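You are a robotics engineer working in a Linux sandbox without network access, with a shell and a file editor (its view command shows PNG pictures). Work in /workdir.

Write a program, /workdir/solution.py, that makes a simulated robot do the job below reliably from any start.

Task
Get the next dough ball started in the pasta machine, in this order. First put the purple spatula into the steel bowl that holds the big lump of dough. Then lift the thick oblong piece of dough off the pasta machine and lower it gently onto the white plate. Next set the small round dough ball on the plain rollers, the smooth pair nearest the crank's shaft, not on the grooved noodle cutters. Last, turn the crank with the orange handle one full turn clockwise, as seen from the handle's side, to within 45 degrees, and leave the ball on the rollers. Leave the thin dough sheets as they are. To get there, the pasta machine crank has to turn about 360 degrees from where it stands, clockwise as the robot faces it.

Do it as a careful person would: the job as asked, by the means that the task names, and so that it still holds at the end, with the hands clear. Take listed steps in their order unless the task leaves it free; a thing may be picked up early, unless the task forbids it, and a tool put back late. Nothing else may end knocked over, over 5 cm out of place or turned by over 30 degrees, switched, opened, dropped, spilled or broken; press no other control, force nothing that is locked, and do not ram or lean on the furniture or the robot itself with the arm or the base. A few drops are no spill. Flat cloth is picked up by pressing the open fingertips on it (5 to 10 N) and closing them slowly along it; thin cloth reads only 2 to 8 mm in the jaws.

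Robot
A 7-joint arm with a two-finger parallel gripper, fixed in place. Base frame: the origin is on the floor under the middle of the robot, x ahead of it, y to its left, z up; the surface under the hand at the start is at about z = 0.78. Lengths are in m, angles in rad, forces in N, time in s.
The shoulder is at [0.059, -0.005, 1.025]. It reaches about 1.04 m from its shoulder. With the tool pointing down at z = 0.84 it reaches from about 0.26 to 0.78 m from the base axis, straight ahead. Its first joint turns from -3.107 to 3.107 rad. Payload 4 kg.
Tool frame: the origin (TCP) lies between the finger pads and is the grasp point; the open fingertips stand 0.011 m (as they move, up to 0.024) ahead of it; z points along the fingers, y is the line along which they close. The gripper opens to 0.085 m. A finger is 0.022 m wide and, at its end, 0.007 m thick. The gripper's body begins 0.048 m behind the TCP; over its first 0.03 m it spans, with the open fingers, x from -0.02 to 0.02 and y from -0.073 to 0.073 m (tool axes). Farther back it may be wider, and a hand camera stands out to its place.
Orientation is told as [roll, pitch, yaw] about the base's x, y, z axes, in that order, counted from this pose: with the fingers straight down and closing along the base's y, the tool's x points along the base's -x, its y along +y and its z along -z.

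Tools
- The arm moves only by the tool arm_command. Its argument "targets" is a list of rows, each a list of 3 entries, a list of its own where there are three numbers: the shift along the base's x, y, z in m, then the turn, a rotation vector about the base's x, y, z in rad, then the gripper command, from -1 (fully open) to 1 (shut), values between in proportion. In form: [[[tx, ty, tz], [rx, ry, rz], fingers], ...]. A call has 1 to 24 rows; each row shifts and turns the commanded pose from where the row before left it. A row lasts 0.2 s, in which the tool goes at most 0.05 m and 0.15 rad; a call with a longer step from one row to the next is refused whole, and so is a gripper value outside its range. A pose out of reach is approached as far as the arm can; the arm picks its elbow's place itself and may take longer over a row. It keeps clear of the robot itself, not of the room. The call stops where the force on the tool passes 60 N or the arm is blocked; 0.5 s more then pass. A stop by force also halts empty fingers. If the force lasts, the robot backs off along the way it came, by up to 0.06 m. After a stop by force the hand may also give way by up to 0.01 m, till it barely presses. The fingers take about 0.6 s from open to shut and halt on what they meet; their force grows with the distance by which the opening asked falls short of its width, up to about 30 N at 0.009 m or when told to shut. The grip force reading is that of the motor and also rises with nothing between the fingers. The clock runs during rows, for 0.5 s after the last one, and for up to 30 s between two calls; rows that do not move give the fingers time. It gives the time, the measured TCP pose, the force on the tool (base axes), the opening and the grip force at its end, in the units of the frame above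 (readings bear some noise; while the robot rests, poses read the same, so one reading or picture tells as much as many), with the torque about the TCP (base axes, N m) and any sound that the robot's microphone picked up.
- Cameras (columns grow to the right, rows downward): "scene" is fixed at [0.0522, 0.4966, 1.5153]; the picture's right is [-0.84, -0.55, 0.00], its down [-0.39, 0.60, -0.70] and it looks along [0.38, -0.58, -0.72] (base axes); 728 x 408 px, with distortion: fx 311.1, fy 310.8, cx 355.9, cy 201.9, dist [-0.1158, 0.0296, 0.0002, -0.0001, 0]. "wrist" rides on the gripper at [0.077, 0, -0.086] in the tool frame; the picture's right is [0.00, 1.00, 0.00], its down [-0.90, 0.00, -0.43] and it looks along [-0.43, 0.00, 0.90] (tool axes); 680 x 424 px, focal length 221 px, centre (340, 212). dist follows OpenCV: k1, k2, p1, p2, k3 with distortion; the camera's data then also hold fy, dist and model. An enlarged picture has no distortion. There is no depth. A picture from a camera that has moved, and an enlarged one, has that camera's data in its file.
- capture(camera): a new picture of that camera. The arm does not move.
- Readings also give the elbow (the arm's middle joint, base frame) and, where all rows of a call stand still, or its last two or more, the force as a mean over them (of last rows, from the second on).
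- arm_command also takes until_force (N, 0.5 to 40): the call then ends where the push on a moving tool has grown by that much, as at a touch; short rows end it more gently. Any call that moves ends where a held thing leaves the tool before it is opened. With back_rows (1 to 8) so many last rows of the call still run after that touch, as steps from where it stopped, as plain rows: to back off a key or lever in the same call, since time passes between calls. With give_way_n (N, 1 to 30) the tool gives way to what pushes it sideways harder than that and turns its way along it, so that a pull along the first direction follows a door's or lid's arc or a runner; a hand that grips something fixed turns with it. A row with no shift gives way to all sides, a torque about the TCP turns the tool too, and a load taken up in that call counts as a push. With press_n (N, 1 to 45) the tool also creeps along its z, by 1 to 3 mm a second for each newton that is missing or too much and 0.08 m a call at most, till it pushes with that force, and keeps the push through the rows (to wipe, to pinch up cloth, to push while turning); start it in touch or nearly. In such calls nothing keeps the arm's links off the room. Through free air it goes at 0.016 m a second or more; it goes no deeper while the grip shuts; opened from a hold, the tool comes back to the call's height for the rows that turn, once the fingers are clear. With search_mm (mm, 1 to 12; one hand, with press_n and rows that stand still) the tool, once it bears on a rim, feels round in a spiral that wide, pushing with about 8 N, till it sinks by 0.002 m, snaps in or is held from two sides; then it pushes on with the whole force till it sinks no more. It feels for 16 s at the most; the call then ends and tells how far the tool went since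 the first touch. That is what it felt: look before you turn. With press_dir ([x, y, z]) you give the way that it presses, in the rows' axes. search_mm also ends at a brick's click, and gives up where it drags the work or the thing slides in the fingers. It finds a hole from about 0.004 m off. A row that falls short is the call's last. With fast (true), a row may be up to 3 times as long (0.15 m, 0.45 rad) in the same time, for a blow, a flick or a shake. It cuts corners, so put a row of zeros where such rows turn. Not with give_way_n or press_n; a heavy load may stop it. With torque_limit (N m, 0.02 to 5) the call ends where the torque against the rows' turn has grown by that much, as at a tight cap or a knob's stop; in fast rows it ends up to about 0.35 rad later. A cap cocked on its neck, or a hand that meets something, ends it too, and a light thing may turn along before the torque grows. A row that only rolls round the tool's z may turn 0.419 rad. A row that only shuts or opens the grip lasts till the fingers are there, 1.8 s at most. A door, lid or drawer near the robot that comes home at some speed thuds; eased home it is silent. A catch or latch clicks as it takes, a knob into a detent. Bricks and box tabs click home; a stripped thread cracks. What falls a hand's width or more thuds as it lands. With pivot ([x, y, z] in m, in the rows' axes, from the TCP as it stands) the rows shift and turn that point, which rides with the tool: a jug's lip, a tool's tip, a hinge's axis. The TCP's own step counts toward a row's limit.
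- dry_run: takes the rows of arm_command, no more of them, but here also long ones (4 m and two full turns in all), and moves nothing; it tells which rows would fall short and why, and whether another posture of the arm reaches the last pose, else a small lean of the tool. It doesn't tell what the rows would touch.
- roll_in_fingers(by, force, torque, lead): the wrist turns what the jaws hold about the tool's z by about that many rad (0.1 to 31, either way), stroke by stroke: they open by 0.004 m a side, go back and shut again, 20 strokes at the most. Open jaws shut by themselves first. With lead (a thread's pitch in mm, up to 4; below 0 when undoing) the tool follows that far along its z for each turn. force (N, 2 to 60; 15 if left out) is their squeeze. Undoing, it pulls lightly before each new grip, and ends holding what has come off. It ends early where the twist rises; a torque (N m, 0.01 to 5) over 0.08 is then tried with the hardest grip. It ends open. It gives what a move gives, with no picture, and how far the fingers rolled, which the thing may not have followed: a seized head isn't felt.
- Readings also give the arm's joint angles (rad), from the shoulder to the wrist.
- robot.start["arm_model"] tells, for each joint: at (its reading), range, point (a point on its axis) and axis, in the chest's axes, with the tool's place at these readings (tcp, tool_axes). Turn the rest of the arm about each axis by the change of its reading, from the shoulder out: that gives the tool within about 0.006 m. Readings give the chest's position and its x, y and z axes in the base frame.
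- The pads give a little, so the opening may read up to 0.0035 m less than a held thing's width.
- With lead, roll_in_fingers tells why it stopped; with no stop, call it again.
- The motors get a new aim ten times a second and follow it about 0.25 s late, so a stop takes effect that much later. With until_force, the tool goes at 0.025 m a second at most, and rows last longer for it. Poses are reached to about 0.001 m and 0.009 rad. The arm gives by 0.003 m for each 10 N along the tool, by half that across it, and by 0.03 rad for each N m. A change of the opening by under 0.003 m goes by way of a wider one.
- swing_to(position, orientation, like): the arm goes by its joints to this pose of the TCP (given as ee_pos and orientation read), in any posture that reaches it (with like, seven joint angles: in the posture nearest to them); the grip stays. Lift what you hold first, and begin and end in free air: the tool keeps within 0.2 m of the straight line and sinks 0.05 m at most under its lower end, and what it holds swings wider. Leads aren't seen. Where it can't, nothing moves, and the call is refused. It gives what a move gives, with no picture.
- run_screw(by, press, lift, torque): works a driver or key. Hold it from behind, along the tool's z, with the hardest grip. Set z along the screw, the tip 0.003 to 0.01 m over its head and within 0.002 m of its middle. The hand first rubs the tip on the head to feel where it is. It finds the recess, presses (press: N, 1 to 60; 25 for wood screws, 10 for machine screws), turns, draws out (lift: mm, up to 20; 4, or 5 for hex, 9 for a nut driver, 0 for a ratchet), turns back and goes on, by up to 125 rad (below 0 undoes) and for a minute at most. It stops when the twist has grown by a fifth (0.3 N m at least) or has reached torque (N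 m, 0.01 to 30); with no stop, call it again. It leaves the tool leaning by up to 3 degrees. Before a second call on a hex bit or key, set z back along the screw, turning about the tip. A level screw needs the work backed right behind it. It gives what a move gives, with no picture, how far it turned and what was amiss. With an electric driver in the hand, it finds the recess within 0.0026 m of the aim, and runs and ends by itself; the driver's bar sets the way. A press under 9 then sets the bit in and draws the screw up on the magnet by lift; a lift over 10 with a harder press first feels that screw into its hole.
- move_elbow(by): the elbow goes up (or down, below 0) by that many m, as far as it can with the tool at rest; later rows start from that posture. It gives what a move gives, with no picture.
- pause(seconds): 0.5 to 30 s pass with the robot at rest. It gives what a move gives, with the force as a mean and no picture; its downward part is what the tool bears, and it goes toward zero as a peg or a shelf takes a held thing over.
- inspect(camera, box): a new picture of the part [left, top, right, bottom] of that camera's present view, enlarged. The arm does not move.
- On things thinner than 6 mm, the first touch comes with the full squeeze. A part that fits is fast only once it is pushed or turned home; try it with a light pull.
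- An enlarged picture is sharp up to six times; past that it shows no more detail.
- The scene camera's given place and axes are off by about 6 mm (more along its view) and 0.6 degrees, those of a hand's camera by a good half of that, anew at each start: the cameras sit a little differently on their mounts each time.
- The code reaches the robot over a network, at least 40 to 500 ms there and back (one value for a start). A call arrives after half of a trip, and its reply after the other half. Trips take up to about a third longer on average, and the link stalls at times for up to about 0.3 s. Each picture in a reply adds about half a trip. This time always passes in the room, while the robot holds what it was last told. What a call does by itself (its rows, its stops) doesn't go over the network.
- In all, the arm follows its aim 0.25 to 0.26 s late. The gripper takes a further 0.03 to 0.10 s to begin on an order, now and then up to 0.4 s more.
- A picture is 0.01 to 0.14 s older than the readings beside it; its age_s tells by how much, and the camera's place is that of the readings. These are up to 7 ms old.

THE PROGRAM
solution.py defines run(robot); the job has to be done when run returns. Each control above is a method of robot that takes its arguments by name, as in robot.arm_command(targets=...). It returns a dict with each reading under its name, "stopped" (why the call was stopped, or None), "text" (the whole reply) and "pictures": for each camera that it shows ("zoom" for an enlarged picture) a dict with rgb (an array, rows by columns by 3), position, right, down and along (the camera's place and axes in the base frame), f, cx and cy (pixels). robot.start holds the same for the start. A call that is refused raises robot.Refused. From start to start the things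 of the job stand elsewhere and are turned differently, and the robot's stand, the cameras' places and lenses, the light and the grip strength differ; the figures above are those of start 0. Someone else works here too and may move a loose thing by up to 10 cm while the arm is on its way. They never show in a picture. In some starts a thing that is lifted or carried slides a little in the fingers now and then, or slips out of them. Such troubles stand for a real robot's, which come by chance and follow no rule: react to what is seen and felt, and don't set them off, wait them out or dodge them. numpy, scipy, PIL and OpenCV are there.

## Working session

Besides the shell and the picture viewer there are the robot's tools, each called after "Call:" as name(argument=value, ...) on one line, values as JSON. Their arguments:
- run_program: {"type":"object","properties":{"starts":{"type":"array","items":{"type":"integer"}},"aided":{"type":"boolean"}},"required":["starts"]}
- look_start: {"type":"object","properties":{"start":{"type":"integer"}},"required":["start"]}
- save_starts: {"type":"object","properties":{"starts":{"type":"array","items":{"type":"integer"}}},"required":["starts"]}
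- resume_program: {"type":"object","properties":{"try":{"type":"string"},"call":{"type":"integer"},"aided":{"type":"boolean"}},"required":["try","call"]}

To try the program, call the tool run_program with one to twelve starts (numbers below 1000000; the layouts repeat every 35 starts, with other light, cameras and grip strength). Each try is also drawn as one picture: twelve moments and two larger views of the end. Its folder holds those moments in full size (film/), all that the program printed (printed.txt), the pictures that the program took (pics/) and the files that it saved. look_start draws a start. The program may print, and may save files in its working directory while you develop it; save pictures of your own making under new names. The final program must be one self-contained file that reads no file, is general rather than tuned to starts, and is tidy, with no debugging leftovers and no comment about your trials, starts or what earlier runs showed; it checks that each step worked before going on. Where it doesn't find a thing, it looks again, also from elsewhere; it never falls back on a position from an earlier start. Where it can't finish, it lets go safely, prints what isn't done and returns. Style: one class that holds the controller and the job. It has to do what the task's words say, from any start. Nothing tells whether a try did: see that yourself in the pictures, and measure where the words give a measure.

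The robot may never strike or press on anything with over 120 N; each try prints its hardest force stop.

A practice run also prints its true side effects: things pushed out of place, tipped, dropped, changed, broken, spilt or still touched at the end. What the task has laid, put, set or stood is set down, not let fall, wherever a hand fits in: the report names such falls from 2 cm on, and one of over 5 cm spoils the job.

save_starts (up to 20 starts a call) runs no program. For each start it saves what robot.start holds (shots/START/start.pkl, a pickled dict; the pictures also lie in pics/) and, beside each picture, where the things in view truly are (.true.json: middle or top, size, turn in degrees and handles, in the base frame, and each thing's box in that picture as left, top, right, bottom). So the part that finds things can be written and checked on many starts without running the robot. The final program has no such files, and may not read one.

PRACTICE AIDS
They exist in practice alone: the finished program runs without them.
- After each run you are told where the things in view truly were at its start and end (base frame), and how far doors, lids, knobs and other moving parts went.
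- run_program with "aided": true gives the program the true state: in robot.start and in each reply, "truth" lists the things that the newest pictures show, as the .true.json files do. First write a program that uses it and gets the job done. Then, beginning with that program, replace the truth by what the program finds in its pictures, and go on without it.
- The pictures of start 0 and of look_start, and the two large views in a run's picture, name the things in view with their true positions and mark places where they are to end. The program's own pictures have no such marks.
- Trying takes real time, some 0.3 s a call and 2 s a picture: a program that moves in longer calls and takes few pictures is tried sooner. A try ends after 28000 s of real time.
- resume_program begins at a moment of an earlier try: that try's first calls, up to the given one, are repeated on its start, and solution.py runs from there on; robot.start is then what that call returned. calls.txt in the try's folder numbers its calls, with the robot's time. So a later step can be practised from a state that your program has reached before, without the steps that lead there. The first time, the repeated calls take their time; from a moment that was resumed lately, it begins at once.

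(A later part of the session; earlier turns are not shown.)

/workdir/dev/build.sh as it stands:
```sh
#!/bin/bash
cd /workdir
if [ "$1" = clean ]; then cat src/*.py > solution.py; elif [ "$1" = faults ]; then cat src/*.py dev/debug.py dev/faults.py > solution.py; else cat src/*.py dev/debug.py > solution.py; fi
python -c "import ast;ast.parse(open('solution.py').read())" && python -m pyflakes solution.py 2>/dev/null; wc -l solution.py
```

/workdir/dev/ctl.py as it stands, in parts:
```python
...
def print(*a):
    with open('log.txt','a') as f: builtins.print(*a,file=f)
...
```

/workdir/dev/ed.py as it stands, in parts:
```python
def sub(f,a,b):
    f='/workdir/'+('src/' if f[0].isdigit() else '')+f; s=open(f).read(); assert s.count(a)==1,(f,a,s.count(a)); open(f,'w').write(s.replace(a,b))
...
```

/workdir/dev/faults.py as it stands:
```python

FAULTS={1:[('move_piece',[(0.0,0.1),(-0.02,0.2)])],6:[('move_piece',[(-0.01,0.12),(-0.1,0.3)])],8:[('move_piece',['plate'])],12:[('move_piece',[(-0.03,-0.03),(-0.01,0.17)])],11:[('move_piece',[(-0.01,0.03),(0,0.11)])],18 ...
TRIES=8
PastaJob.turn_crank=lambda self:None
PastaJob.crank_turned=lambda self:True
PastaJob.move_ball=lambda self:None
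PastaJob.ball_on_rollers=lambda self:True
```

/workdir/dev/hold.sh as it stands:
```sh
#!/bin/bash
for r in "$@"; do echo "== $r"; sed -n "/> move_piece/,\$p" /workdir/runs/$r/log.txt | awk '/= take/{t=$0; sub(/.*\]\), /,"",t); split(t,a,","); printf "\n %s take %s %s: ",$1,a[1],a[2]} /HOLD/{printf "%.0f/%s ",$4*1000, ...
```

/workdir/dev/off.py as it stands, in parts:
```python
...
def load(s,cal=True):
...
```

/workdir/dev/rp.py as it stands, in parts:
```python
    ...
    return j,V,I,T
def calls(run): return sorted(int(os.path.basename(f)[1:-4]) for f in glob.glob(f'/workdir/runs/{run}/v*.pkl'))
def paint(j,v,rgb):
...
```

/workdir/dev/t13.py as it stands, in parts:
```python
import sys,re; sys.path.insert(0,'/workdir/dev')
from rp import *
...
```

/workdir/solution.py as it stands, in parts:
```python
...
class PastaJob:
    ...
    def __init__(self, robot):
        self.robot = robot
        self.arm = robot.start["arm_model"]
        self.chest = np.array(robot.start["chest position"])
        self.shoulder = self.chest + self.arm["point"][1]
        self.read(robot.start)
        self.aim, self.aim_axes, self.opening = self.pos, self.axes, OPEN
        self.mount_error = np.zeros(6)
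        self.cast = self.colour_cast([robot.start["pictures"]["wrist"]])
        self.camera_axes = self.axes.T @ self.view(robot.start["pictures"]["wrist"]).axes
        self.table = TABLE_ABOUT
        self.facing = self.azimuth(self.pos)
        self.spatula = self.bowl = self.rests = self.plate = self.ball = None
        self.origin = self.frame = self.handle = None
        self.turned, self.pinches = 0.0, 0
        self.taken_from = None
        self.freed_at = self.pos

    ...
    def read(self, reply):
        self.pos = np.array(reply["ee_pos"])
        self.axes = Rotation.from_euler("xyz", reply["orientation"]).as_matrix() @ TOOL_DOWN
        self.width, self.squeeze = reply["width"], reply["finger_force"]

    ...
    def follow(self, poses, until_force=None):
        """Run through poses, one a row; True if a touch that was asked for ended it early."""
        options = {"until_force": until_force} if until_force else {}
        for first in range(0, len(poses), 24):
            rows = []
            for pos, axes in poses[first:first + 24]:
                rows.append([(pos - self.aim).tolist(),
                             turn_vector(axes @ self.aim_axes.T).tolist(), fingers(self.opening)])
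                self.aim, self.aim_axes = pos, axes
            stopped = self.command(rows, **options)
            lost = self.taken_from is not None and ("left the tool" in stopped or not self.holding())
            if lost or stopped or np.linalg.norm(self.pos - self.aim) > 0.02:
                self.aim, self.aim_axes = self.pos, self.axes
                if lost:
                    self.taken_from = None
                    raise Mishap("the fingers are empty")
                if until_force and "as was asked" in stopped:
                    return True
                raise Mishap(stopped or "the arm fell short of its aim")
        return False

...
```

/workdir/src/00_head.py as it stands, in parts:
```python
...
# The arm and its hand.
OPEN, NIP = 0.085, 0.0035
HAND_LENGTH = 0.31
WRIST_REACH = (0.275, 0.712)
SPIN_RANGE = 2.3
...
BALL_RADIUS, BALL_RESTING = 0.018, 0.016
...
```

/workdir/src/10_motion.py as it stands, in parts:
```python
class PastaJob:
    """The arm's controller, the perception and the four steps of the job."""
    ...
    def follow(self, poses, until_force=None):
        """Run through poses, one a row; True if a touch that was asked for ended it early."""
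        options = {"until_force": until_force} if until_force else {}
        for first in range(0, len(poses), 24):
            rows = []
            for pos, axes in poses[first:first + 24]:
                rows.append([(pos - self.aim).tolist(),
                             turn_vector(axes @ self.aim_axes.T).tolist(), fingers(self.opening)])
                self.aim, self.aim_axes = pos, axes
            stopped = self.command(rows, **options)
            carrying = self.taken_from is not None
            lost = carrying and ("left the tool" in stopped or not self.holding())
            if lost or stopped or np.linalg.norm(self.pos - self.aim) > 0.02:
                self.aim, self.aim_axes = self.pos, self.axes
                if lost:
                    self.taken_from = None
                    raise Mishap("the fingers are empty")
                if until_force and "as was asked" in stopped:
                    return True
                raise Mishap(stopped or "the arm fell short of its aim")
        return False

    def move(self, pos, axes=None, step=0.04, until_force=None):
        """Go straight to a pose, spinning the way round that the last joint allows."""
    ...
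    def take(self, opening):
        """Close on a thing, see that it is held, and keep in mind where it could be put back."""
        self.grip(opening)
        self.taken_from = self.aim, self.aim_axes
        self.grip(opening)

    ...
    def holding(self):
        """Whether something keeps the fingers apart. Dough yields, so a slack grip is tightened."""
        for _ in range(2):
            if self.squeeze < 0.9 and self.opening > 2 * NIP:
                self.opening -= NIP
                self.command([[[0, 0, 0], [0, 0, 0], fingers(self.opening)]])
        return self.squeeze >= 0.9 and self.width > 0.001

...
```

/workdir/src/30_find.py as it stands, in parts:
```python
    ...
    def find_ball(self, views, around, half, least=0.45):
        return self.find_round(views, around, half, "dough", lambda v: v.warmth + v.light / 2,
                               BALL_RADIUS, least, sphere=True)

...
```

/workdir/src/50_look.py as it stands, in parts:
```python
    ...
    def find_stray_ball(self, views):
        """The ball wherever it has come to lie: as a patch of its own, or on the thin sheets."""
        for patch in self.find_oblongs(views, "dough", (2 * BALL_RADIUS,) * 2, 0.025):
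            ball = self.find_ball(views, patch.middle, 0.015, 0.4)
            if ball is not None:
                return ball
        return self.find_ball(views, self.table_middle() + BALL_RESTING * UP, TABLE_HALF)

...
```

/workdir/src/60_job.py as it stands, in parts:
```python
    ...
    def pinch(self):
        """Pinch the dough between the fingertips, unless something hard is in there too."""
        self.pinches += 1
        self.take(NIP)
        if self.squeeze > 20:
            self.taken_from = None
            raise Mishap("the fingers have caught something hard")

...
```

```bash
cd /workdir && cat > dev/equiv.py <<'EOF'
import sys,glob,pickle,cv2,numpy as np
from scipy.spatial.transform import Rotation as Ro
def play(srcdir,run,start):
    g={}; exec(''.join(open(f).read() for f in sorted(glob.glob(srcdir+'/*.py'))),g)
    pics=iter(sorted(glob.glob(f'runs/{run}/v*.pkl'))); out=[]
    class R:
        class Refused(Exception): pass
        def __init__(s):
            s.start=pickle.load(open(f'shots/{start}/start.pkl','rb')); s.p=np.array(s.start['ee_pos']); s.o=Ro.from_euler('xyz',s.start['orientation']); s.w=0.085
        def rep(s,st=None): return dict(ee_pos=s.p.tolist(),orientation=s.o.as_euler('xyz').tolist(),width=s.w or 0.02,finger_force=5,stopped=st)
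        def swing_to(s,position,orientation,like):
            out.append(np.r_[position,orientation,like]); s.p=np.array(position); s.o=Ro.from_euler('xyz',orientation); return s.rep()
        def arm_command(s,targets,until_force=None,**k):
            for t,r,f in targets:
                out.append(np.r_[t,r,f]); s.p=s.p+t; s.o=Ro.from_rotvec(r)*s.o; s.w=(1-f)/2*0.085
            return s.rep('as was asked' if until_force and until_force<=3 else None)
        def pic(s):
            p=pickle.load(open(next(pics),'rb'))['p']; p['rgb']=cv2.imdecode(p['rgb'],1); return {'pictures':{'wrist':p,'zoom':p}}
        def capture(s,camera): return s.pic()
        def inspect(s,camera,box): out.append(np.array(box)); return s.pic()
    g['run'](R()); return np.concatenate(out)
for run,st in (('022_start35',35),('022_start43',43)):
    a,b=play(sys.argv[1],run,st),play('src',run,st); print(len(a),len(b),abs(a-b).max() if len(a)==len(b) else None)
EOF
python dev/equiv.py /tmp/src_before_tidy; dev/build.sh clean; python - <<'EOF'
import ast,re
s=open('/workdir/solution.py').read(); t=ast.parse(s)
names=[n.name for n in ast.walk(t) if isinstance(n,ast.FunctionDef)]+re.findall(r'\b[A-Z][A-Z_]{2,}\b',s)+['itertools','suppress','SimpleNamespace','ndimage','minimize','least_squares']
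print('unused:',[n for n in set(names) if len(re.findall(r'\b'+n+r'\b',s))<2])
print('attrs:',[a for a in set(re.findall(r'self\.(\w+)',s)) if len(re.findall(r'\b'+a+r'\b',s))<2])
EOF
```

```text
The job is done.
The job is done.
4711 4711 0.0
The job is done.
The job is done.
5418 5418 0.0
1273 solution.py
unused: ['__init__', 'CC_STAT_AREA', 'MORPH_CLOSE']
attrs: []
```

```bash
cd /workdir && dev/build.sh
```

```text
1369 solution.py
```

Call:
run_program(starts=[72,75,77,82,83,85,86,87,89], aided=true)

```text
start 72: the program ran to its end; ended at 316 s after 190 calls; force stops 0; side effects: none; picture: runs/027_start72/film.png
truly, at the start (base frame, m): purple spatula middle [0.45, -0.196, 0.784], turned 149.0 degrees; floury dough bowl middle [0.628, 0.122, 0.827], turned 12.0 degrees; flattened dough piece middle [0.532, -0.447, 0.901]; side plate middle [0.334, 0.155, 0.79], turned -77.0 degrees; dough ball middle [0.864, 0.007, 0.795]; pasta machine rollers top [0.566, -0.434, 0.893], turned -93.0 degrees; pasta machine crank middle [0.503, -0.395, 0.871], turned to -0.0 degrees (shut 0.0, open 360.0); plain roller middle [0.566, -0.448, 0.88], turned to -0.0 degrees (shut 0.0, open 360.0); left wide noodle roller middle [0.563, -0.5, 0.887], turned to 0.0 degrees (shut 0.0, open 360.0); right wide noodle roller middle [0.562, -0.517, 0.887], turned to 0.0 degrees (shut 0.0, open 360.0); thickness dial middle [0.668, -0.436, 0.88], turned to 45.0 degrees (shut 0.0, open 270.0); right fine noodle roller middle [0.56, -0.552, 0.887], turned to 0.0 degrees (shut 0.0, open 360.0)
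truly, at the end (base frame, m): purple spatula middle [0.609, 0.174, 0.869], turned 156.0 degrees; floury dough bowl middle [0.628, 0.122, 0.827], turned 12.0 degrees; flattened dough piece middle [0.334, 0.161, 0.793]; side plate middle [0.334, 0.155, 0.79], turned -77.0 degrees; dough ball middle [0.567, -0.433, 0.911]; pasta machine rollers top [0.566, -0.434, 0.893], turned -93.0 degrees; pasta machine crank middle [0.503, -0.395, 0.872], turned to 361.4 degrees (shut 0.0, open 360.0); plain roller middle [0.566, -0.448, 0.88], turned to 361.4 degrees (shut 0.0, open 360.0); dough sheet middle [0.676, -0.185, 0.782]; thickness dial middle [0.668, -0.436, 0.88], turned to 45.0 degrees (shut 0.0, open 270.0); left wide noodle roller middle [0.563, -0.5, 0.887], turned to 0.0 degrees (shut 0.0, open 360.0); dough sheet middle [0.74, -0.186, 0.782]; right wide noodle roller middle [0.562, -0.517, 0.887], turned to 0.0 degrees (shut 0.0, open 360.0); dough lump middle [0.611, 0.126, 0.827]; left fine noodle roller middle [0.561, -0.535, 0.887], turned to 0.0 degrees (shut 0.0, open 360.0); right fine noodle roller middle [0.56, -0.552, 0.887], turned to 0.0 degrees (shut 0.0, open 360.0)
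truly, parts that move: pasta machine crank turns from 0 (shut) to 360 (open) degrees: -0 at the start, -0.4 to 361.4 on the way, 361.4 at the end; plain roller turns from 0 (shut) to 360 (open) degrees: -0 at the start, -0.4 to 361.4 on the way, 361.4 at the end; left wide noodle roller turns from 0 (shut) to 360 (open) degrees: 0 at the start, 0 to 0 on the way, 0 at the end; right wide noodle roller turns from 0 (shut) to 360 (open) degrees: 0 at the start, 0 to 0 on the way, 0 at the end; thickness dial turns from 0 (shut) to 270 (open) degrees: 45 at the start, 45 to 45 on the way, 45 at the end; right fine noodle roller turns from 0 (shut) to 360 (open) degrees: 0 at the start, 0 to 0 on the way, 0 at the end; left fine noodle roller turns from 0 (shut) to 360 (open) degrees: 0 at the start, 0 to 0 on the way, 0 at the end
Starting over: the spatula has been moved.
The job is done.

start 75: the program ran to its end; ended at 298 s after 172 calls; force stops 0; side effects: none; picture: runs/027_start75/film.png
truly, at the start (base frame, m): purple spatula middle [0.583, -0.112, 0.787], turned 118.0 degrees; floury dough bowl middle [0.608, 0.208, 0.827], turned -90.0 degrees; flattened dough piece middle [0.532, -0.397, 0.901]; side plate middle [0.283, -0.082, 0.79], turned 4.0 degrees; dough ball middle [0.864, 0.057, 0.795]; pasta machine rollers top [0.566, -0.384, 0.893], turned -93.0 degrees; pasta machine crank middle [0.503, -0.345, 0.871], turned to -0.0 degrees (shut 0.0, open 360.0); dough lump middle [0.616, 0.224, 0.827]
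truly, at the end (base frame, m): purple spatula middle [0.565, 0.166, 0.87], turned 180.0 degrees; floury dough bowl middle [0.608, 0.208, 0.827], turned -90.0 degrees; flattened dough piece middle [0.286, -0.081, 0.794]; side plate middle [0.283, -0.082, 0.79], turned 4.0 degrees; dough ball middle [0.567, -0.384, 0.911]; pasta machine rollers top [0.566, -0.384, 0.893], turned -93.0 degrees; pasta machine crank middle [0.503, -0.345, 0.871], turned to 359.4 degrees (shut 0.0, open 360.0); dough sheet middle [0.664, -0.137, 0.782]; plain roller middle [0.566, -0.398, 0.88], turned to 359.4 degrees (shut 0.0, open 360.0); dough sheet middle [0.74, -0.136, 0.782]; thickness dial middle [0.668, -0.386, 0.88], turned to 45.0 degrees (shut 0.0, open 270.0); left wide noodle roller middle [0.563, -0.45, 0.887], turned to 0.0 degrees (shut 0.0, open 360.0); right wide noodle roller middle [0.562, -0.467, 0.887], turned to 0.0 degrees (shut 0.0, open 360.0); dough lump middle [0.616, 0.224, 0.827]; dough sheet middle [0.804, -0.126, 0.782]; left fine noodle roller middle [0.561, -0.485, 0.887], turned to 0.0 degrees (shut 0.0, open 360.0)
truly, parts that move: pasta machine crank turns from 0 (shut) to 360 (open) degrees: -0 at the start, -0.4 to 359.4 on the way, 359.4 at the end; plain roller turns from 0 (shut) to 360 (open) degrees: -0 at the start, -0.4 to 359.4 on the way, 359.4 at the end; thickness dial turns from 0 (shut) to 270 (open) degrees: 45 at the start, 45 to 45 on the way, 45 at the end; left wide noodle roller turns from 0 (shut) to 360 (open) degrees: 0 at the start, 0 to 0 on the way, 0 at the end; right wide noodle roller turns from 0 (shut) to 360 (open) degrees: 0 at the start, 0 to 0 on the way, 0 at the end; left fine noodle roller turns from 0 (shut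) to 360 (open) degrees: 0 at the start, 0 to 0 on the way, 0 at the end; right fine noodle roller turns from 0 (shut) to 360 (open) degrees: 0 at the start, 0 to 0 on the way, 0 at the end
The job is done.

start 77: the program ran to its end; ended at 279 s after 167 calls; force stops 0; side effects: none; picture: runs/027_start77/film.png
truly, at the start (base frame, m): purple spatula middle [0.532, -0.083, 0.784], turned 61.0 degrees; floury dough bowl middle [0.608, 0.208, 0.827], turned -90.0 degrees; flattened dough piece middle [0.532, -0.397, 0.901]; side plate middle [0.299, 0.035, 0.79], turned -69.0 degrees; dough ball middle [0.864, 0.057, 0.795]; pasta machine rollers top [0.566, -0.384, 0.893], turned -93.0 degrees; pasta machine crank middle [0.503, -0.345, 0.871], turned to -0.0 degrees (shut 0.0, open 360.0); plain roller middle [0.566, -0.398, 0.88], turned to -0.0 degrees (shut 0.0, open 360.0); left wide noodle roller middle [0.563, -0.45, 0.887], turned to 0.0 degrees (shut 0.0, open 360.0); right wide noodle roller middle [0.562, -0.467, 0.887], turned to 0.0 degrees (shut 0.0, open 360.0); left fine noodle roller middle [0.561, -0.485, 0.887], turned to 0.0 degrees (shut 0.0, open 360.0); right fine noodle roller middle [0.56, -0.502, 0.887], turned to 0.0 degrees (shut 0.0, open 360.0); thickness dial middle [0.668, -0.386, 0.88], turned to 45.0 degrees (shut 0.0, open 270.0)
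truly, at the end (base frame, m): purple spatula middle [0.665, 0.205, 0.868], turned 43.0 degrees; floury dough bowl middle [0.608, 0.208, 0.827], turned -90.0 degrees; flattened dough piece middle [0.302, 0.039, 0.793]; side plate middle [0.299, 0.035, 0.79], turned -69.0 degrees; dough ball middle [0.567, -0.382, 0.912]; pasta machine rollers top [0.566, -0.384, 0.893], turned -93.0 degrees; pasta machine crank middle [0.503, -0.345, 0.872], turned to 362.3 degrees (shut 0.0, open 360.0); dough sheet middle [0.676, -0.135, 0.782]; plain roller middle [0.566, -0.398, 0.88], turned to 362.3 degrees (shut 0.0, open 360.0); dough sheet middle [0.74, -0.136, 0.782]; thickness dial middle [0.668, -0.386, 0.88], turned to 45.0 degrees (shut 0.0, open 270.0); left wide noodle roller middle [0.563, -0.45, 0.887], turned to 0.0 degrees (shut 0.0, open 360.0); right wide noodle roller middle [0.562, -0.467, 0.887], turned to 0.0 degrees (shut 0.0, open 360.0); dough lump middle [0.616, 0.224, 0.827]; dough sheet middle [0.804, -0.126, 0.782]; left fine noodle roller middle [0.561, -0.485, 0.887], turned to 0.0 degrees (shut 0.0, open 360.0)
truly, parts that move: pasta machine crank turns from 0 (shut) to 360 (open) degrees: -0 at the start, -0.4 to 362.3 on the way, 362.3 at the end; plain roller turns from 0 (shut) to 360 (open) degrees: -0 at the start, -0.4 to 362.3 on the way, 362.3 at the end; left wide noodle roller turns from 0 (shut) to 360 (open) degrees: 0 at the start, 0 to 0 on the way, 0 at the end; right wide noodle roller turns from 0 (shut) to 360 (open) degrees: 0 at the start, 0 to 0 on the way, 0 at the end; left fine noodle roller turns from 0 (shut) to 360 (open) degrees: 0 at the start, 0 to 0 on the way, 0 at the end; right fine noodle roller turns from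 0 (shut) to 360 (open) degrees: 0 at the start, 0 to 0 on the way, 0 at the end; thickness dial turns from 0 (shut) to 270 (open) degrees: 45 at the start, 45 to 45 on the way, 45 at the end
The job is done.

start 82: the program ran to its end; ended at 321 s after 166 calls; force stops 0; side effects: none; picture: runs/027_start82/film.png
truly, at the start (base frame, m): purple spatula middle [0.522, -0.196, 0.784], turned -151.0 degrees; floury dough bowl middle [0.666, 0.1, 0.827], turned 112.0 degrees; flattened dough piece middle [0.532, -0.447, 0.901]; side plate middle [0.311, 0.183, 0.79], turned 136.0 degrees; dough ball middle [0.864, 0.007, 0.795]; pasta machine rollers top [0.566, -0.434, 0.893], turned -93.0 degrees; pasta machine crank middle [0.503, -0.395, 0.871], turned to -0.0 degrees (shut 0.0, open 360.0); plain roller middle [0.566, -0.448, 0.88], turned to -0.0 degrees (shut 0.0, open 360.0); dough sheet middle [0.676, -0.185, 0.782]; left wide noodle roller middle [0.563, -0.5, 0.887], turned to 0.0 degrees (shut 0.0, open 360.0); thickness dial middle [0.668, -0.436, 0.88], turned to 45.0 degrees (shut 0.0, open 270.0); right wide noodle roller middle [0.562, -0.517, 0.887], turned to 0.0 degrees (shut 0.0, open 360.0); dough lump middle [0.665, 0.083, 0.827]; left fine noodle roller middle [0.561, -0.535, 0.887], turned to 0.0 degrees (shut 0.0, open 360.0); dough sheet middle [0.74, -0.186, 0.782]
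truly, at the end (base frame, m): purple spatula middle [0.597, 0.089, 0.869], turned -124.0 degrees; floury dough bowl middle [0.666, 0.1, 0.827], turned 112.0 degrees; flattened dough piece middle [0.302, 0.196, 0.794]; side plate middle [0.311, 0.183, 0.79], turned 136.0 degrees; dough ball middle [0.566, -0.431, 0.91]; pasta machine rollers top [0.566, -0.434, 0.893], turned -93.0 degrees; pasta machine crank middle [0.503, -0.395, 0.871], turned to 360.5 degrees (shut 0.0, open 360.0); dough lump middle [0.666, 0.082, 0.827]; dough sheet middle [0.676, -0.185, 0.782]; dough sheet middle [0.74, -0.186, 0.782]; plain roller middle [0.566, -0.448, 0.88], turned to 360.5 degrees (shut 0.0, open 360.0); dough sheet middle [0.804, -0.176, 0.782]; thickness dial middle [0.668, -0.436, 0.88], turned to 45.0 degrees (shut 0.0, open 270.0)
truly, parts that move: pasta machine crank turns from 0 (shut) to 360 (open) degrees: -0 at the start, -0.5 to 360.5 on the way, 360.5 at the end; plain roller turns from 0 (shut) to 360 (open) degrees: -0 at the start, -0.5 to 360.5 on the way, 360.5 at the end; left wide noodle roller turns from 0 (shut) to 360 (open) degrees: 0 at the start, 0 to 0 on the way, 0 at the end; thickness dial turns from 0 (shut) to 270 (open) degrees: 45 at the start, 45 to 45 on the way, 45 at the end; right wide noodle roller turns from 0 (shut) to 360 (open) degrees: 0 at the start, 0 to 0 on the way, 0 at the end; left fine noodle roller turns from 0 (shut) to 360 (open) degrees: 0 at the start, 0 to 0 on the way, 0 at the end; right fine noodle roller turns from 0 (shut) to 360 (open) degrees: 0 at the start, 0 to 0 on the way, 0 at the end
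The job is done.

start 83: the program ran to its end; ended at 280 s after 174 calls; force stops 0; side effects: none; picture: runs/027_start83/film.png
truly, at the start (base frame, m): purple spatula middle [0.335, -0.214, 0.784], turned 171.0 degrees; floury dough bowl middle [0.615, 0.096, 0.827], turned 85.0 degrees; flattened dough piece middle [0.532, -0.447, 0.901]; side plate middle [0.306, 0.073, 0.79], turned 48.0 degrees; dough ball middle [0.864, 0.007, 0.795]; pasta machine rollers top [0.566, -0.434, 0.893], turned -93.0 degrees; pasta machine crank middle [0.503, -0.395, 0.871], turned to -0.0 degrees (shut 0.0, open 360.0); plain roller middle [0.566, -0.448, 0.88], turned to -0.0 degrees (shut 0.0, open 360.0); left wide noodle roller middle [0.563, -0.499, 0.887], turned to 0.0 degrees (shut 0.0, open 360.0); right wide noodle roller middle [0.562, -0.516, 0.887], turned to 0.0 degrees (shut 0.0, open 360.0); left fine noodle roller middle [0.561, -0.535, 0.887], turned to 0.0 degrees (shut 0.0, open 360.0); right fine noodle roller middle [0.56, -0.552, 0.887], turned to 0.0 degrees (shut 0.0, open 360.0); thickness dial middle [0.668, -0.436, 0.88], turned to 45.0 degrees (shut 0.0, open 270.0)
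truly, at the end (base frame, m): purple spatula middle [0.555, 0.09, 0.869], turned -127.0 degrees; floury dough bowl middle [0.615, 0.096, 0.827], turned 85.0 degrees; flattened dough piece middle [0.308, 0.078, 0.793]; side plate middle [0.306, 0.073, 0.79], turned 48.0 degrees; dough ball middle [0.566, -0.433, 0.911]; pasta machine rollers top [0.566, -0.434, 0.893], turned -93.0 degrees; pasta machine crank middle [0.503, -0.395, 0.872], turned to 362.1 degrees (shut 0.0, open 360.0); plain roller middle [0.566, -0.448, 0.88], turned to 362.1 degrees (shut 0.0, open 360.0); dough sheet middle [0.676, -0.185, 0.782]; left wide noodle roller middle [0.563, -0.499, 0.887], turned to 0.0 degrees (shut 0.0, open 360.0); thickness dial middle [0.668, -0.436, 0.88], turned to 45.0 degrees (shut 0.0, open 270.0); right wide noodle roller middle [0.562, -0.516, 0.887], turned to 0.0 degrees (shut 0.0, open 360.0); left fine noodle roller middle [0.561, -0.535, 0.887], turned to 0.0 degrees (shut 0.0, open 360.0); dough lump middle [0.607, 0.081, 0.827]; dough sheet middle [0.74, -0.185, 0.782]; right fine noodle roller middle [0.56, -0.552, 0.887], turned to 0.0 degrees (shut 0.0, open 360.0)
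truly, parts that move: pasta machine crank turns from 0 (shut) to 360 (open) degrees: -0 at the start, -1 to 362.2 on the way, 362.1 at the end; plain roller turns from 0 (shut) to 360 (open) degrees: -0 at the start, -1 to 362.2 on the way, 362.1 at the end; left wide noodle roller turns from 0 (shut) to 360 (open) degrees: 0 at the start, 0 to 0 on the way, 0 at the end; right wide noodle roller turns from 0 (shut) to 360 (open) degrees: 0 at the start, 0 to 0 on the way, 0 at the end; left fine noodle roller turns from 0 (shut) to 360 (open) degrees: 0 at the start, 0 to 0 on the way, 0 at the end; right fine noodle roller turns from 0 (shut) to 360 (open) degrees: 0 at the start, 0 to 0 on the way, 0 at the end; thickness dial turns from 0 (shut) to 270 (open) degrees: 45 at the start, 45 to 45 on the way, 45 at the end
The job is done.

start 85: the program ran to its end; ended at 273 s after 171 calls; force stops 0; side effects: none; picture: runs/027_start85/film.png
truly, at the start (base frame, m): purple spatula middle [0.42, -0.119, 0.784], turned -19.0 degrees; floury dough bowl middle [0.653, 0.148, 0.827], turned 82.0 degrees; flattened dough piece middle [0.532, -0.447, 0.901]; side plate middle [0.355, 0.118, 0.79], turned -173.0 degrees; dough ball middle [0.864, 0.007, 0.795]; pasta machine rollers top [0.566, -0.434, 0.893], turned -93.0 degrees; pasta machine crank middle [0.503, -0.395, 0.871], turned to -0.0 degrees (shut 0.0, open 360.0); plain roller middle [0.566, -0.448, 0.88], turned to -0.0 degrees (shut 0.0, open 360.0); left wide noodle roller middle [0.563, -0.5, 0.887], turned to 0.0 degrees (shut 0.0, open 360.0); right wide noodle roller middle [0.562, -0.517, 0.887], turned to 0.0 degrees (shut 0.0, open 360.0); thickness dial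 middle [0.668, -0.436, 0.88], turned to 45.0 degrees (shut 0.0, open 270.0); left fine noodle roller middle [0.561, -0.535, 0.887], turned to 0.0 degrees (shut 0.0, open 360.0); dough sheet middle [0.676, -0.185, 0.782]
truly, at the end (base frame, m): purple spatula middle [0.696, 0.189, 0.869], turned -4.0 degrees; floury dough bowl middle [0.653, 0.148, 0.827], turned 82.0 degrees; flattened dough piece middle [0.357, 0.124, 0.793]; side plate middle [0.355, 0.118, 0.79], turned -173.0 degrees; dough ball middle [0.568, -0.432, 0.911]; pasta machine rollers top [0.566, -0.434, 0.893], turned -93.0 degrees; pasta machine crank middle [0.503, -0.395, 0.872], turned to 363.2 degrees (shut 0.0, open 360.0); dough sheet middle [0.676, -0.185, 0.782]; dough lump middle [0.644, 0.133, 0.827]; dough sheet middle [0.74, -0.186, 0.782]; plain roller middle [0.566, -0.448, 0.88], turned to 363.2 degrees (shut 0.0, open 360.0); dough sheet middle [0.804, -0.176, 0.782]; left wide noodle roller middle [0.563, -0.5, 0.887], turned to 0.0 degrees (shut 0.0, open 360.0)
truly, parts that move: pasta machine crank turns from 0 (shut) to 360 (open) degrees: -0 at the start, -0.5 to 363.3 on the way, 363.2 at the end; plain roller turns from 0 (shut) to 360 (open) degrees: -0 at the start, -0.5 to 363.3 on the way, 363.2 at the end; left wide noodle roller turns from 0 (shut) to 360 (open) degrees: 0 at the start, 0 to 0 on the way, 0 at the end; right wide noodle roller turns from 0 (shut) to 360 (open) degrees: 0 at the start, 0 to 0 on the way, 0 at the end; thickness dial turns from 0 (shut) to 270 (open) degrees: 45 at the start, 45 to 45 on the way, 45 at the end; left fine noodle roller turns from 0 (shut) to 360 (open) degrees: 0 at the start, 0 to 0 on the way, 0 at the end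; right fine noodle roller turns from 0 (shut) to 360 (open) degrees: 0 at the start, 0 to 0 on the way, 0 at the end
The job is done.

start 86: the program ran to its end; ended at 360 s after 208 calls; force stops 0; side effects: none; picture: runs/027_start86/film.png
truly, at the start (base frame, m): purple spatula middle [0.387, -0.232, 0.784], turned -4.0 degrees; floury dough bowl middle [0.692, 0.109, 0.827], turned -170.0 degrees; flattened dough piece middle [0.532, -0.447, 0.901]; side plate middle [0.307, 0.066, 0.79], turned 102.0 degrees; dough ball middle [0.864, 0.007, 0.795]; pasta machine rollers top [0.566, -0.434, 0.893], turned -93.0 degrees; pasta machine crank middle [0.503, -0.395, 0.871], turned to -0.0 degrees (shut 0.0, open 360.0); plain roller middle [0.566, -0.448, 0.88], turned to -0.0 degrees (shut 0.0, open 360.0); left wide noodle roller middle [0.563, -0.5, 0.887], turned to 0.0 degrees (shut 0.0, open 360.0)
truly, at the end (base frame, m): purple spatula middle [0.648, 0.146, 0.867], turned 90.0 degrees; floury dough bowl middle [0.692, 0.109, 0.827], turned -170.0 degrees; flattened dough piece middle [0.31, 0.071, 0.793]; side plate middle [0.307, 0.066, 0.79], turned 102.0 degrees; dough ball middle [0.568, -0.433, 0.91]; pasta machine rollers top [0.566, -0.434, 0.893], turned -93.0 degrees; pasta machine crank middle [0.503, -0.395, 0.873], turned to 363.5 degrees (shut 0.0, open 360.0); plain roller middle [0.566, -0.448, 0.88], turned to 363.5 degrees (shut 0.0, open 360.0); left wide noodle roller middle [0.563, -0.5, 0.887], turned to 0.0 degrees (shut 0.0, open 360.0); right wide noodle roller middle [0.562, -0.517, 0.887], turned to 0.0 degrees (shut 0.0, open 360.0); left fine noodle roller middle [0.561, -0.535,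 0.887], turned to 0.0 degrees (shut 0.0, open 360.0); thickness dial middle [0.668, -0.436, 0.88], turned to 45.0 degrees (shut 0.0, open 270.0); right fine noodle roller middle [0.56, -0.552, 0.887], turned to 0.0 degrees (shut 0.0, open 360.0); dough sheet middle [0.676, -0.185, 0.782]; baking powder lid middle [0.75, -0.485, 0.884], turned 100.0 degrees; dough sheet middle [0.74, -0.186, 0.782]
truly, parts that move: pasta machine crank turns from 0 (shut) to 360 (open) degrees: -0 at the start, -0.4 to 363.5 on the way, 363.5 at the end; plain roller turns from 0 (shut) to 360 (open) degrees: -0 at the start, -0.4 to 363.5 on the way, 363.5 at the end; left wide noodle roller turns from 0 (shut) to 360 (open) degrees: 0 at the start, 0 to 0 on the way, 0 at the end; right wide noodle roller turns from 0 (shut) to 360 (open) degrees: 0 at the start, 0 to 0 on the way, 0 at the end; thickness dial turns from 0 (shut) to 270 (open) degrees: 45 at the start, 45 to 45 on the way, 45 at the end; right fine noodle roller turns from 0 (shut) to 360 (open) degrees: 0 at the start, 0 to 0 on the way, 0 at the end; left fine noodle roller turns from 0 (shut) to 360 (open) degrees: 0 at the start, 0 to 0 on the way, 0 at the end
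Starting over: the spatula has been moved.
Starting over: the fingers are empty.
The job is done.

start 87: the program ran to its end; ended at 331 s after 216 calls; force stops 0; side effects: none; picture: runs/027_start87/film.png
truly, at the start (base frame, m): purple spatula middle [0.556, -0.173, 0.784], turned 107.0 degrees; floury dough bowl middle [0.653, 0.132, 0.827], turned 78.0 degrees; flattened dough piece middle [0.532, -0.447, 0.901]; side plate middle [0.326, -0.003, 0.79], turned 114.0 degrees; dough ball middle [0.864, 0.007, 0.795]; pasta machine rollers top [0.566, -0.434, 0.893], turned -93.0 degrees; pasta machine crank middle [0.503, -0.395, 0.871], turned to -0.0 degrees (shut 0.0, open 360.0)
truly, at the end (base frame, m): purple spatula middle [0.592, 0.136, 0.868], turned -137.0 degrees; floury dough bowl middle [0.653, 0.132, 0.827], turned 78.0 degrees; flattened dough piece middle [0.33, -0.002, 0.797]; side plate middle [0.326, -0.003, 0.79], turned 114.0 degrees; dough ball middle [0.568, -0.431, 0.913]; pasta machine rollers top [0.566, -0.434, 0.893], turned -93.0 degrees; pasta machine crank middle [0.503, -0.395, 0.872], turned to 362.8 degrees (shut 0.0, open 360.0); dough sheet middle [0.676, -0.185, 0.782]; plain roller middle [0.566, -0.448, 0.88], turned to 362.8 degrees (shut 0.0, open 360.0); thickness dial middle [0.668, -0.436, 0.88], turned to 45.0 degrees (shut 0.0, open 270.0); dough sheet middle [0.74, -0.186, 0.782]; left wide noodle roller middle [0.563, -0.5, 0.887], turned to 0.0 degrees (shut 0.0, open 360.0); dough lump middle [0.643, 0.117, 0.827]; right wide noodle roller middle [0.562, -0.517, 0.887], turned to 0.0 degrees (shut 0.0, open 360.0); left fine noodle roller middle [0.561, -0.535, 0.887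], turned to 0.0 degrees (shut 0.0, open 360.0); dough sheet middle [0.804, -0.176, 0.782]
truly, parts that move: pasta machine crank turns from 0 (shut) to 360 (open) degrees: -0 at the start, -0.9 to 362.9 on the way, 362.8 at the end; plain roller turns from 0 (shut) to 360 (open) degrees: -0 at the start, -0.9 to 362.9 on the way, 362.8 at the end; thickness dial turns from 0 (shut) to 270 (open) degrees: 45 at the start, 45 to 45 on the way, 45 at the end; left wide noodle roller turns from 0 (shut) to 360 (open) degrees: 0 at the start, 0 to 0 on the way, 0 at the end; right wide noodle roller turns from 0 (shut) to 360 (open) degrees: 0 at the start, 0 to 0 on the way, 0 at the end; left fine noodle roller turns from 0 (shut) to 360 (open) degrees: 0 at the start, 0 to 0 on the way, 0 at the end; right fine noodle roller turns from 0 (shut) to 360 (open) degrees: 0 at the start, 0 to 0 on the way, 0 at the end
Starting over: the fingers are empty.
Starting over: stopped in row 2: the held thing left the tool; the commanded pose is now the measured one.
The job is done.

start 89: the program ran to its end; ended at 321 s after 192 calls; force stops 0; side effects: none; picture: runs/027_start89/film.png
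truly, at the start (base frame, m): purple spatula middle [0.474, -0.183, 0.784], turned -24.0 degrees; floury dough bowl middle [0.636, 0.057, 0.827], turned 1.0 degrees; flattened dough piece middle [0.532, -0.447, 0.901]; side plate middle [0.307, 0.065, 0.79], turned 8.0 degrees; dough ball middle [0.864, 0.007, 0.795]; pasta machine rollers top [0.566, -0.434, 0.893], turned -93.0 degrees; pasta machine crank middle [0.503, -0.395, 0.871], turned to -0.0 degrees (shut 0.0, open 360.0); dough lump middle [0.62, 0.064, 0.827]; dough sheet middle [0.676, -0.185, 0.782]
truly, at the end (base frame, m): purple spatula middle [0.654, 0.126, 0.867], turned 121.0 degrees; floury dough bowl middle [0.636, 0.057, 0.827], turned 1.0 degrees; flattened dough piece middle [0.303, 0.065, 0.795]; side plate middle [0.307, 0.065, 0.79], turned 8.0 degrees; dough ball middle [0.566, -0.432, 0.912]; pasta machine rollers top [0.566, -0.434, 0.893], turned -93.0 degrees; pasta machine crank middle [0.503, -0.395, 0.872], turned to 360.9 degrees (shut 0.0, open 360.0); dough lump middle [0.62, 0.064, 0.827]; dough sheet middle [0.676, -0.185, 0.782]; plain roller middle [0.566, -0.448, 0.88], turned to 360.9 degrees (shut 0.0, open 360.0); dough sheet middle [0.74, -0.186, 0.782]; thickness dial middle [0.668, -0.436, 0.88], turned to 45.0 degrees (shut 0.0, open 270.0); left wide noodle roller middle [0.563, -0.5, 0.887], turned to 0.0 degrees (shut 0.0, open 360.0); right wide noodle roller middle [0.562, -0.517, 0.887], turned to 0.0 degrees (shut 0.0, open 360.0); dough sheet middle [0.804, -0.176, 0.782]; left fine noodle roller middle [0.561, -0.535, 0.887], turned to 0.0 degrees (shut 0.0, open 360.0)
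truly, parts that move: pasta machine crank turns from 0 (shut) to 360 (open) degrees: -0 at the start, -1.3 to 360.9 on the way, 360.9 at the end; plain roller turns from 0 (shut) to 360 (open) degrees: -0 at the start, -1.3 to 360.9 on the way, 360.9 at the end; thickness dial turns from 0 (shut) to 270 (open) degrees: 45 at the start, 45 to 45 on the way, 45 at the end; left wide noodle roller turns from 0 (shut) to 360 (open) degrees: 0 at the start, 0 to 0 on the way, 0 at the end; right wide noodle roller turns from 0 (shut) to 360 (open) degrees: 0 at the start, 0 to 0 on the way, 0 at the end; left fine noodle roller turns from 0 (shut) to 360 (open) degrees: 0 at the start, 0 to 0 on the way, 0 at the end; right fine noodle roller turns from 0 (shut) to 360 (open) degrees: 0 at the start, 0 to 0 on the way, 0 at the end
Starting over: the fingers are empty.
The job is done.
```

```bash
cd /workdir && dev/hold.sh 027_start86 027_start87 027_start89 | cut -c1-220; for s in 86 87 89; do echo == $s; grep -B7 -m2 -E "^ *[0-9]+ +[0-9.]+ ! move" runs/027_start$s/log.txt | cut -c1-180; done
```

```text
== 027_start86

     101 piece_on_guide -0.0375  (z.902) 6/9.0 
 110 take 0.0055  9.0: 5/7.0 (z.91) 5/6.8 (z.948) 5/6.6 (z.942) 5/6.7 (z.943) 
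     114 roomiest ([0.3073 0.0664 0.8104] <(3, 3)>) [0.27 0. ] 5/6.9 (z.942) 5/6.3 (z.823) 5/5.8 5/5.9 5/6.3 (z.795) REL 
     130 roomiest ([0.8592 0.0093 0.8102] <(3, 3)>) [0.02 0.35] 27/2.6 
 140 take 0.0268  2.6: 26/1.4 (z.822) 26/1.8 (z.946) 26/1.2 (z.946) 26/1.5 (z.923) 26/1.2 26/1.6 (z.91) REL REL 

== 027_start87

     63 piece_on_guide -0.0365  (z.904) 4/17.7 
 71 take 0.0037  17.7: LEFT 4/3.6 (z.906) 
     72 ! pinch_piece_on_guide Mishap('the fingers are empty')  (z.902) REL 
     88 locate_piece ([ 0.5374 -0.4434 0.9016] [-0.9967 0.0817 0. ])  
     88 roomiest ([ 0.5376 -0.4397 0.92 ] <(3, 3)>) [-1.62 0.2 ] 5/7.9 
 95 take 0.0053  7.9: 5/7.7 (z.94) 5/7.1 (z.941) 5/6.7 (z.942) 
     98 roomiest ([ 0.3265 -0.0029 0.8116] <(3, 3)>) [0.01 0. ] 5/7.1 (z.942) 5/7.3 (z.822) 5/6.9 (z.824) 5/7.3 5/7.5 (z.799) (z.797) REL 
     114 roomiest ([0.8593 0.0095 0.8102] <(3, 3)>) [0.02 0.35] LEFT (z.796) LEFT LEFT REL 
     134 find_stray_ball [0.8628 0.0117 0.8053]  
     138 roomiest ([0.8592 0.0105 0.8166] <(3, 3)>) [0.02 0.35] 27/0.0 24/0.9 
 148 take 0.0236  0.9: 24/0.8 (z.823) 19/3.2 19/2.0 (z.95) 19/2.8 (z.949) 19/2.4 (z.927) 19/2.3 (z.925) 19/2.4 (z.913) REL REL 

== 027_start89

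     64 piece_on_guide -0.0385  (z.904) 6/0.0 
     71 ! pinch_piece_on_guide Mishap('the fingers are empty')  (z.902) REL 
     87 locate_piece ([ 0.5366 -0.4453 0.9007] [-0.9979 0.0654 -0. ])  
     87 roomiest ([ 0.5367 -0.4415 0.9191] <(3, 3)>) [-1.62 0.2 ] 5/9.7 
 96 take 0.0054  9.7: 5/8.3 (z.941) 4/7.6 (z.94) 4/7.6 (z.94) 
     99 roomiest ([0.3087 0.0652 0.8102] <(3, 3)>) [0.28 0.1 ] 4/7.3 (z.941) 4/6.8 (z.82) 4/6.8 (z.823) 4/7.0 4/7.0 (z.796) REL 
     115 roomiest ([0.8591 0.0063 0.81 ] <(3, 3)>) [0.52 0.35] 27/1.3 
 124 take 0.0271  1.3: 27/1.6 (z.821) 27/0.7 (z.957) 23/3.2 23/1.6 (z.95) 23/1.8 (z.93) 23/2.3 23/2.3 (z.913) REL REL 

== 86
 28  49.9     > locate_spatula
 32  57.8       = find_spatula ([ 0.3891 -0.2309  0.7869] [ 0.9976 -0.0643 -0.0242]) 
 32  57.8     = locate_spatula (view view) 
 32  57.8     = roomiest ([ 0.3961 -0.2313  0.8019] <(3, 3)>) [-0.06  0.  ]
 34  66.3        TRUE purple spatula [0.437, -0.221, 0.784] -4.0 0 
 35  67.2        TRUE purple spatula [0.468, -0.215, 0.784] -3.0 0 
 37  68.2   ! grasp_spatula Mishap('the spatula has been moved') 
 37  68.2 ! move_spatula Mishap('the spatula has been moved') 
--
 84 141.7      TRUE purple spatula [0.657, 0.144, 0.959] 90.0 15 
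 85 141.7   = ring_stays True 
 86 143.6      HOLD 0.0197 28.9
 86 143.6      TRUE purple spatula [0.656, 0.144, 0.912] 90.0 18 
 87 147.3      CALL arm_command 2.5 [0.6548 0.1444 0.8993] F [0.1, -0.2, -0.8] w 0.0 e held thing left the tool; the commanded pose is now the measured one 
 87 147.3      HOLD 0.0 23.6
 87 147.3      TRUE purple spatula [0.648, 0.146, 0.867] 90.0 28 
 87 147.3 ! move_spatula Mishap('the fingers are empty') 
== 87
 70 109.2        TRUE flattened dough piece [0.534, -0.447, 0.904]   
 71 110.2        HOLD 0.0037 17.7
 71 110.2     = take None (([ 0.5302, -0.4443,  0.9245]), 0.0037, 17.7, [-0.389, 0.771, 0.431, 1.227, 0.017, 0.956, 0.611])
 72 111.4        CALL arm_command  [ 0.5298 -0.4472  0.9268] F [0.8, -0.1, 0.2] w 0.0045 e held thing left the tool; the commanded pose is now the measured one 
 72 111.4        HOLD 0.0045 3.6
 72 111.4        TRUE flattened dough piece [0.535, -0.449, 0.906]   
 72 111.4   ! pinch_piece_on_guide Mishap('the fingers are empty') 
 72 111.4 ! move_piece Mishap('the fingers are empty') 
--
114 175.4     = find_ball [0.8634 0.0096 0.7989] 0.75
114 175.4   = locate_ball [0.8634 0.0096 0.7989] 
114 175.4   = roomiest ([0.8593 0.0095 0.8102] <(3, 3)>) [0.02 0.35]
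119 183.7   = find_ball [0.8626 0.0098 0.7989] 0.63
122 189.1      CALL arm_command  [0.8589 0.0106 0.8087] F [-0.5, -0.1, -0.1] w 0.0273 e held thing left the tool; the commanded pose is now the measured one 
122 189.1      TRUE dough ball [0.865, 0.01, 0.796]   
122 189.1   ! take Mishap('stopped in row 2: the held thing left the tool; the commanded pose is now the measured one') 
122 189.1 ! move_ball Mishap('stopped in row 2: the held thing left the tool; the commanded pose is now the measured one') 
== 89
 69 118.1        CALL arm_command 3 [ 0.5285 -0.4469  0.9226] F [0.3, 2.0, 2.4] w 0.0359 ommanded pose now lies on the row's line, as far along as the tool got 
 70 120.0        CALL arm_command  [ 0.5293 -0.4457  0.9252] F [1.8, 3.1, 4.2] w 0.0035  
 70 120.0        TRUE flattened dough piece [0.535, -0.448, 0.904]   
 71 121.1        CALL arm_command  [ 0.5293 -0.4465  0.9254] F [0.1, 1.4, 4.4] w 0.006  
 71 121.1        HOLD 0.006 0.0
 71 121.1     ! take Mishap('the fingers are empty') 
 71 121.1   ! pinch_piece_on_guide Mishap('the fingers are empty') 
 71 121.1 ! move_piece Mishap('the fingers are empty') 
```

```bash
cd /workdir && grep -A10 -E "^122 189.1 ! move_ball" runs/027_start87/log.txt | cut -c1-170; grep -h -A1 "left the tool; the commanded pose is now the measured one $" runs/02[0-7]*/log.txt | grep -v "^--" | cut -c1-110 | head -40
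```

```text
122 189.1 ! move_ball Mishap('stopped in row 2: the held thing left the tool; the commanded pose is now the measured one') 
122 189.1 > recover
125 193.8   = release None (([0.8004, 0.0102, 0.9704]), 0.0471, 0.1, [0.106, 0.876, 0.262, 0.808, -0.236, 1.131, 0.11])
126 195.2 > ball_on_rollers
130 199.6   = find_ball None 0.63
130 199.6 = ball_on_rollers False 
130 199.6 > move_ball
130 199.6   > locate_ball
134 204.3     = find_ball [0.8628 0.0117 0.8053] 0.7
134 204.3     = find_stray_ball [0.8628 0.0117 0.8053] 
138 206.8     = find_ball [0.8633 0.0106 0.8053] 0.62
136 206.6        CALL arm_command  [ 0.5533 -0.3063  0.8407] F [0.8, -0.2, -0.7] w 0.0041 e held thing left th
136 206.6        HOLD 0.0041 0.1
 70 122.0        CALL arm_command  [ 0.5306 -0.4422  0.923 ] F [0.2, 3.7, 2.1] w 0.0048 e held thing left the 
 70 122.0        HOLD 0.0048 3.1
143 223.5        CALL arm_command  [ 0.5551 -0.312   0.8414] F [-0.6, -0.7, 0.1] w 0.0032 e held thing left th
143 223.5        HOLD 0.0032 0.1
145 245.2        CALL arm_command  [ 0.4961 -0.1226  0.801 ] F [0.5, -0.9, -0.6] w 0.0526 e held thing left th
146 246.5        TRUE flattened dough piece [0.49, -0.124, 0.792]   
120 194.1        CALL arm_command  [ 0.4267 -0.0879  0.8126] F [1.8, -1.1, 2.8] w 0.0041 e held thing left the
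120 194.1        HOLD 0.0041 6.5
 87 147.3      CALL arm_command 2.5 [0.6548 0.1444 0.8993] F [0.1, -0.2, -0.8] w 0.0 e held thing left the too
 87 147.3      HOLD 0.0 23.6
 72 111.4        CALL arm_command  [ 0.5298 -0.4472  0.9268] F [0.8, -0.1, 0.2] w 0.0045 e held thing left the
 72 111.4        HOLD 0.0045 3.6
122 189.1      CALL arm_command  [0.8589 0.0106 0.8087] F [-0.5, -0.1, -0.1] w 0.0273 e held thing left the to
122 189.1      TRUE dough ball [0.865, 0.01, 0.796]   
```

```bash
cd /workdir && cp -r src /tmp/src_027 && cat > /tmp/e7.py <<'EOF'
import sys; sys.path.insert(0,'/workdir/dev')
from ed import *
F='10_motion.py'
sub(F,'''            carrying = self.taken_from is not None
            lost = carrying and ("left the tool" in stopped or not self.holding())
''','''            lost = self.taken_from is not None and not self.holding()
''')
sub(F,'''                if until_force and "as was asked" in stopped:
''','''                if "left the tool" in stopped and self.opening > 0:  # dough has only shifted
                    return self.move(*poses[-1], 0.01, until_force)
                if until_force and "as was asked" in stopped:
''')
sub(F,'''            if self.squeeze < 0.9 and self.opening > 2 * NIP:
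                self.opening -= NIP
''','''            if self.squeeze < SLACK and self.opening >= 2 * NIP:
                self.opening -= NIP
''')
sub(F,'return self.squeeze >= 0.9 and','return self.squeeze >= SLACK and')
sub('00_head.py','OPEN, NIP = 0.085, 0.0035\n','OPEN, NIP = 0.085, 0.0035\nSLACK = 0.9  # a weaker squeeze holds nothing\n')
sub('60_job.py','        self.take(NIP)\n','        self.take(2 * NIP)\n')
sub('50_look.py','''            ball = self.find_ball(views, patch.middle, 0.015, 0.4)
''','''            if patch.middle[2] < self.table + 2 * BALL_RADIUS:
                patch.middle[2] = self.table + BALL_RESTING
            ball = self.find_ball(views, patch.middle, 0.015, 0.4)
''')
EOF
python /tmp/e7.py; cat > dev/faults.py <<'EOF'

FAULTS={1:[('move_piece',[(0.0,0.13)]),('move_ball',[0.05])],8:[('move_piece',[(-0.03,0.0)]),('move_ball',[0.1])]}
PastaJob.move_spatula=lambda self:None
PastaJob.spatula_in_bowl=lambda self:setattr(self,'freed_at',np.zeros(3)) or True
PastaJob.turn_crank=lambda self:None
PastaJob.crank_turned=lambda self:True
EOF
dev/build.sh faults
```

```text
1379 solution.py
```

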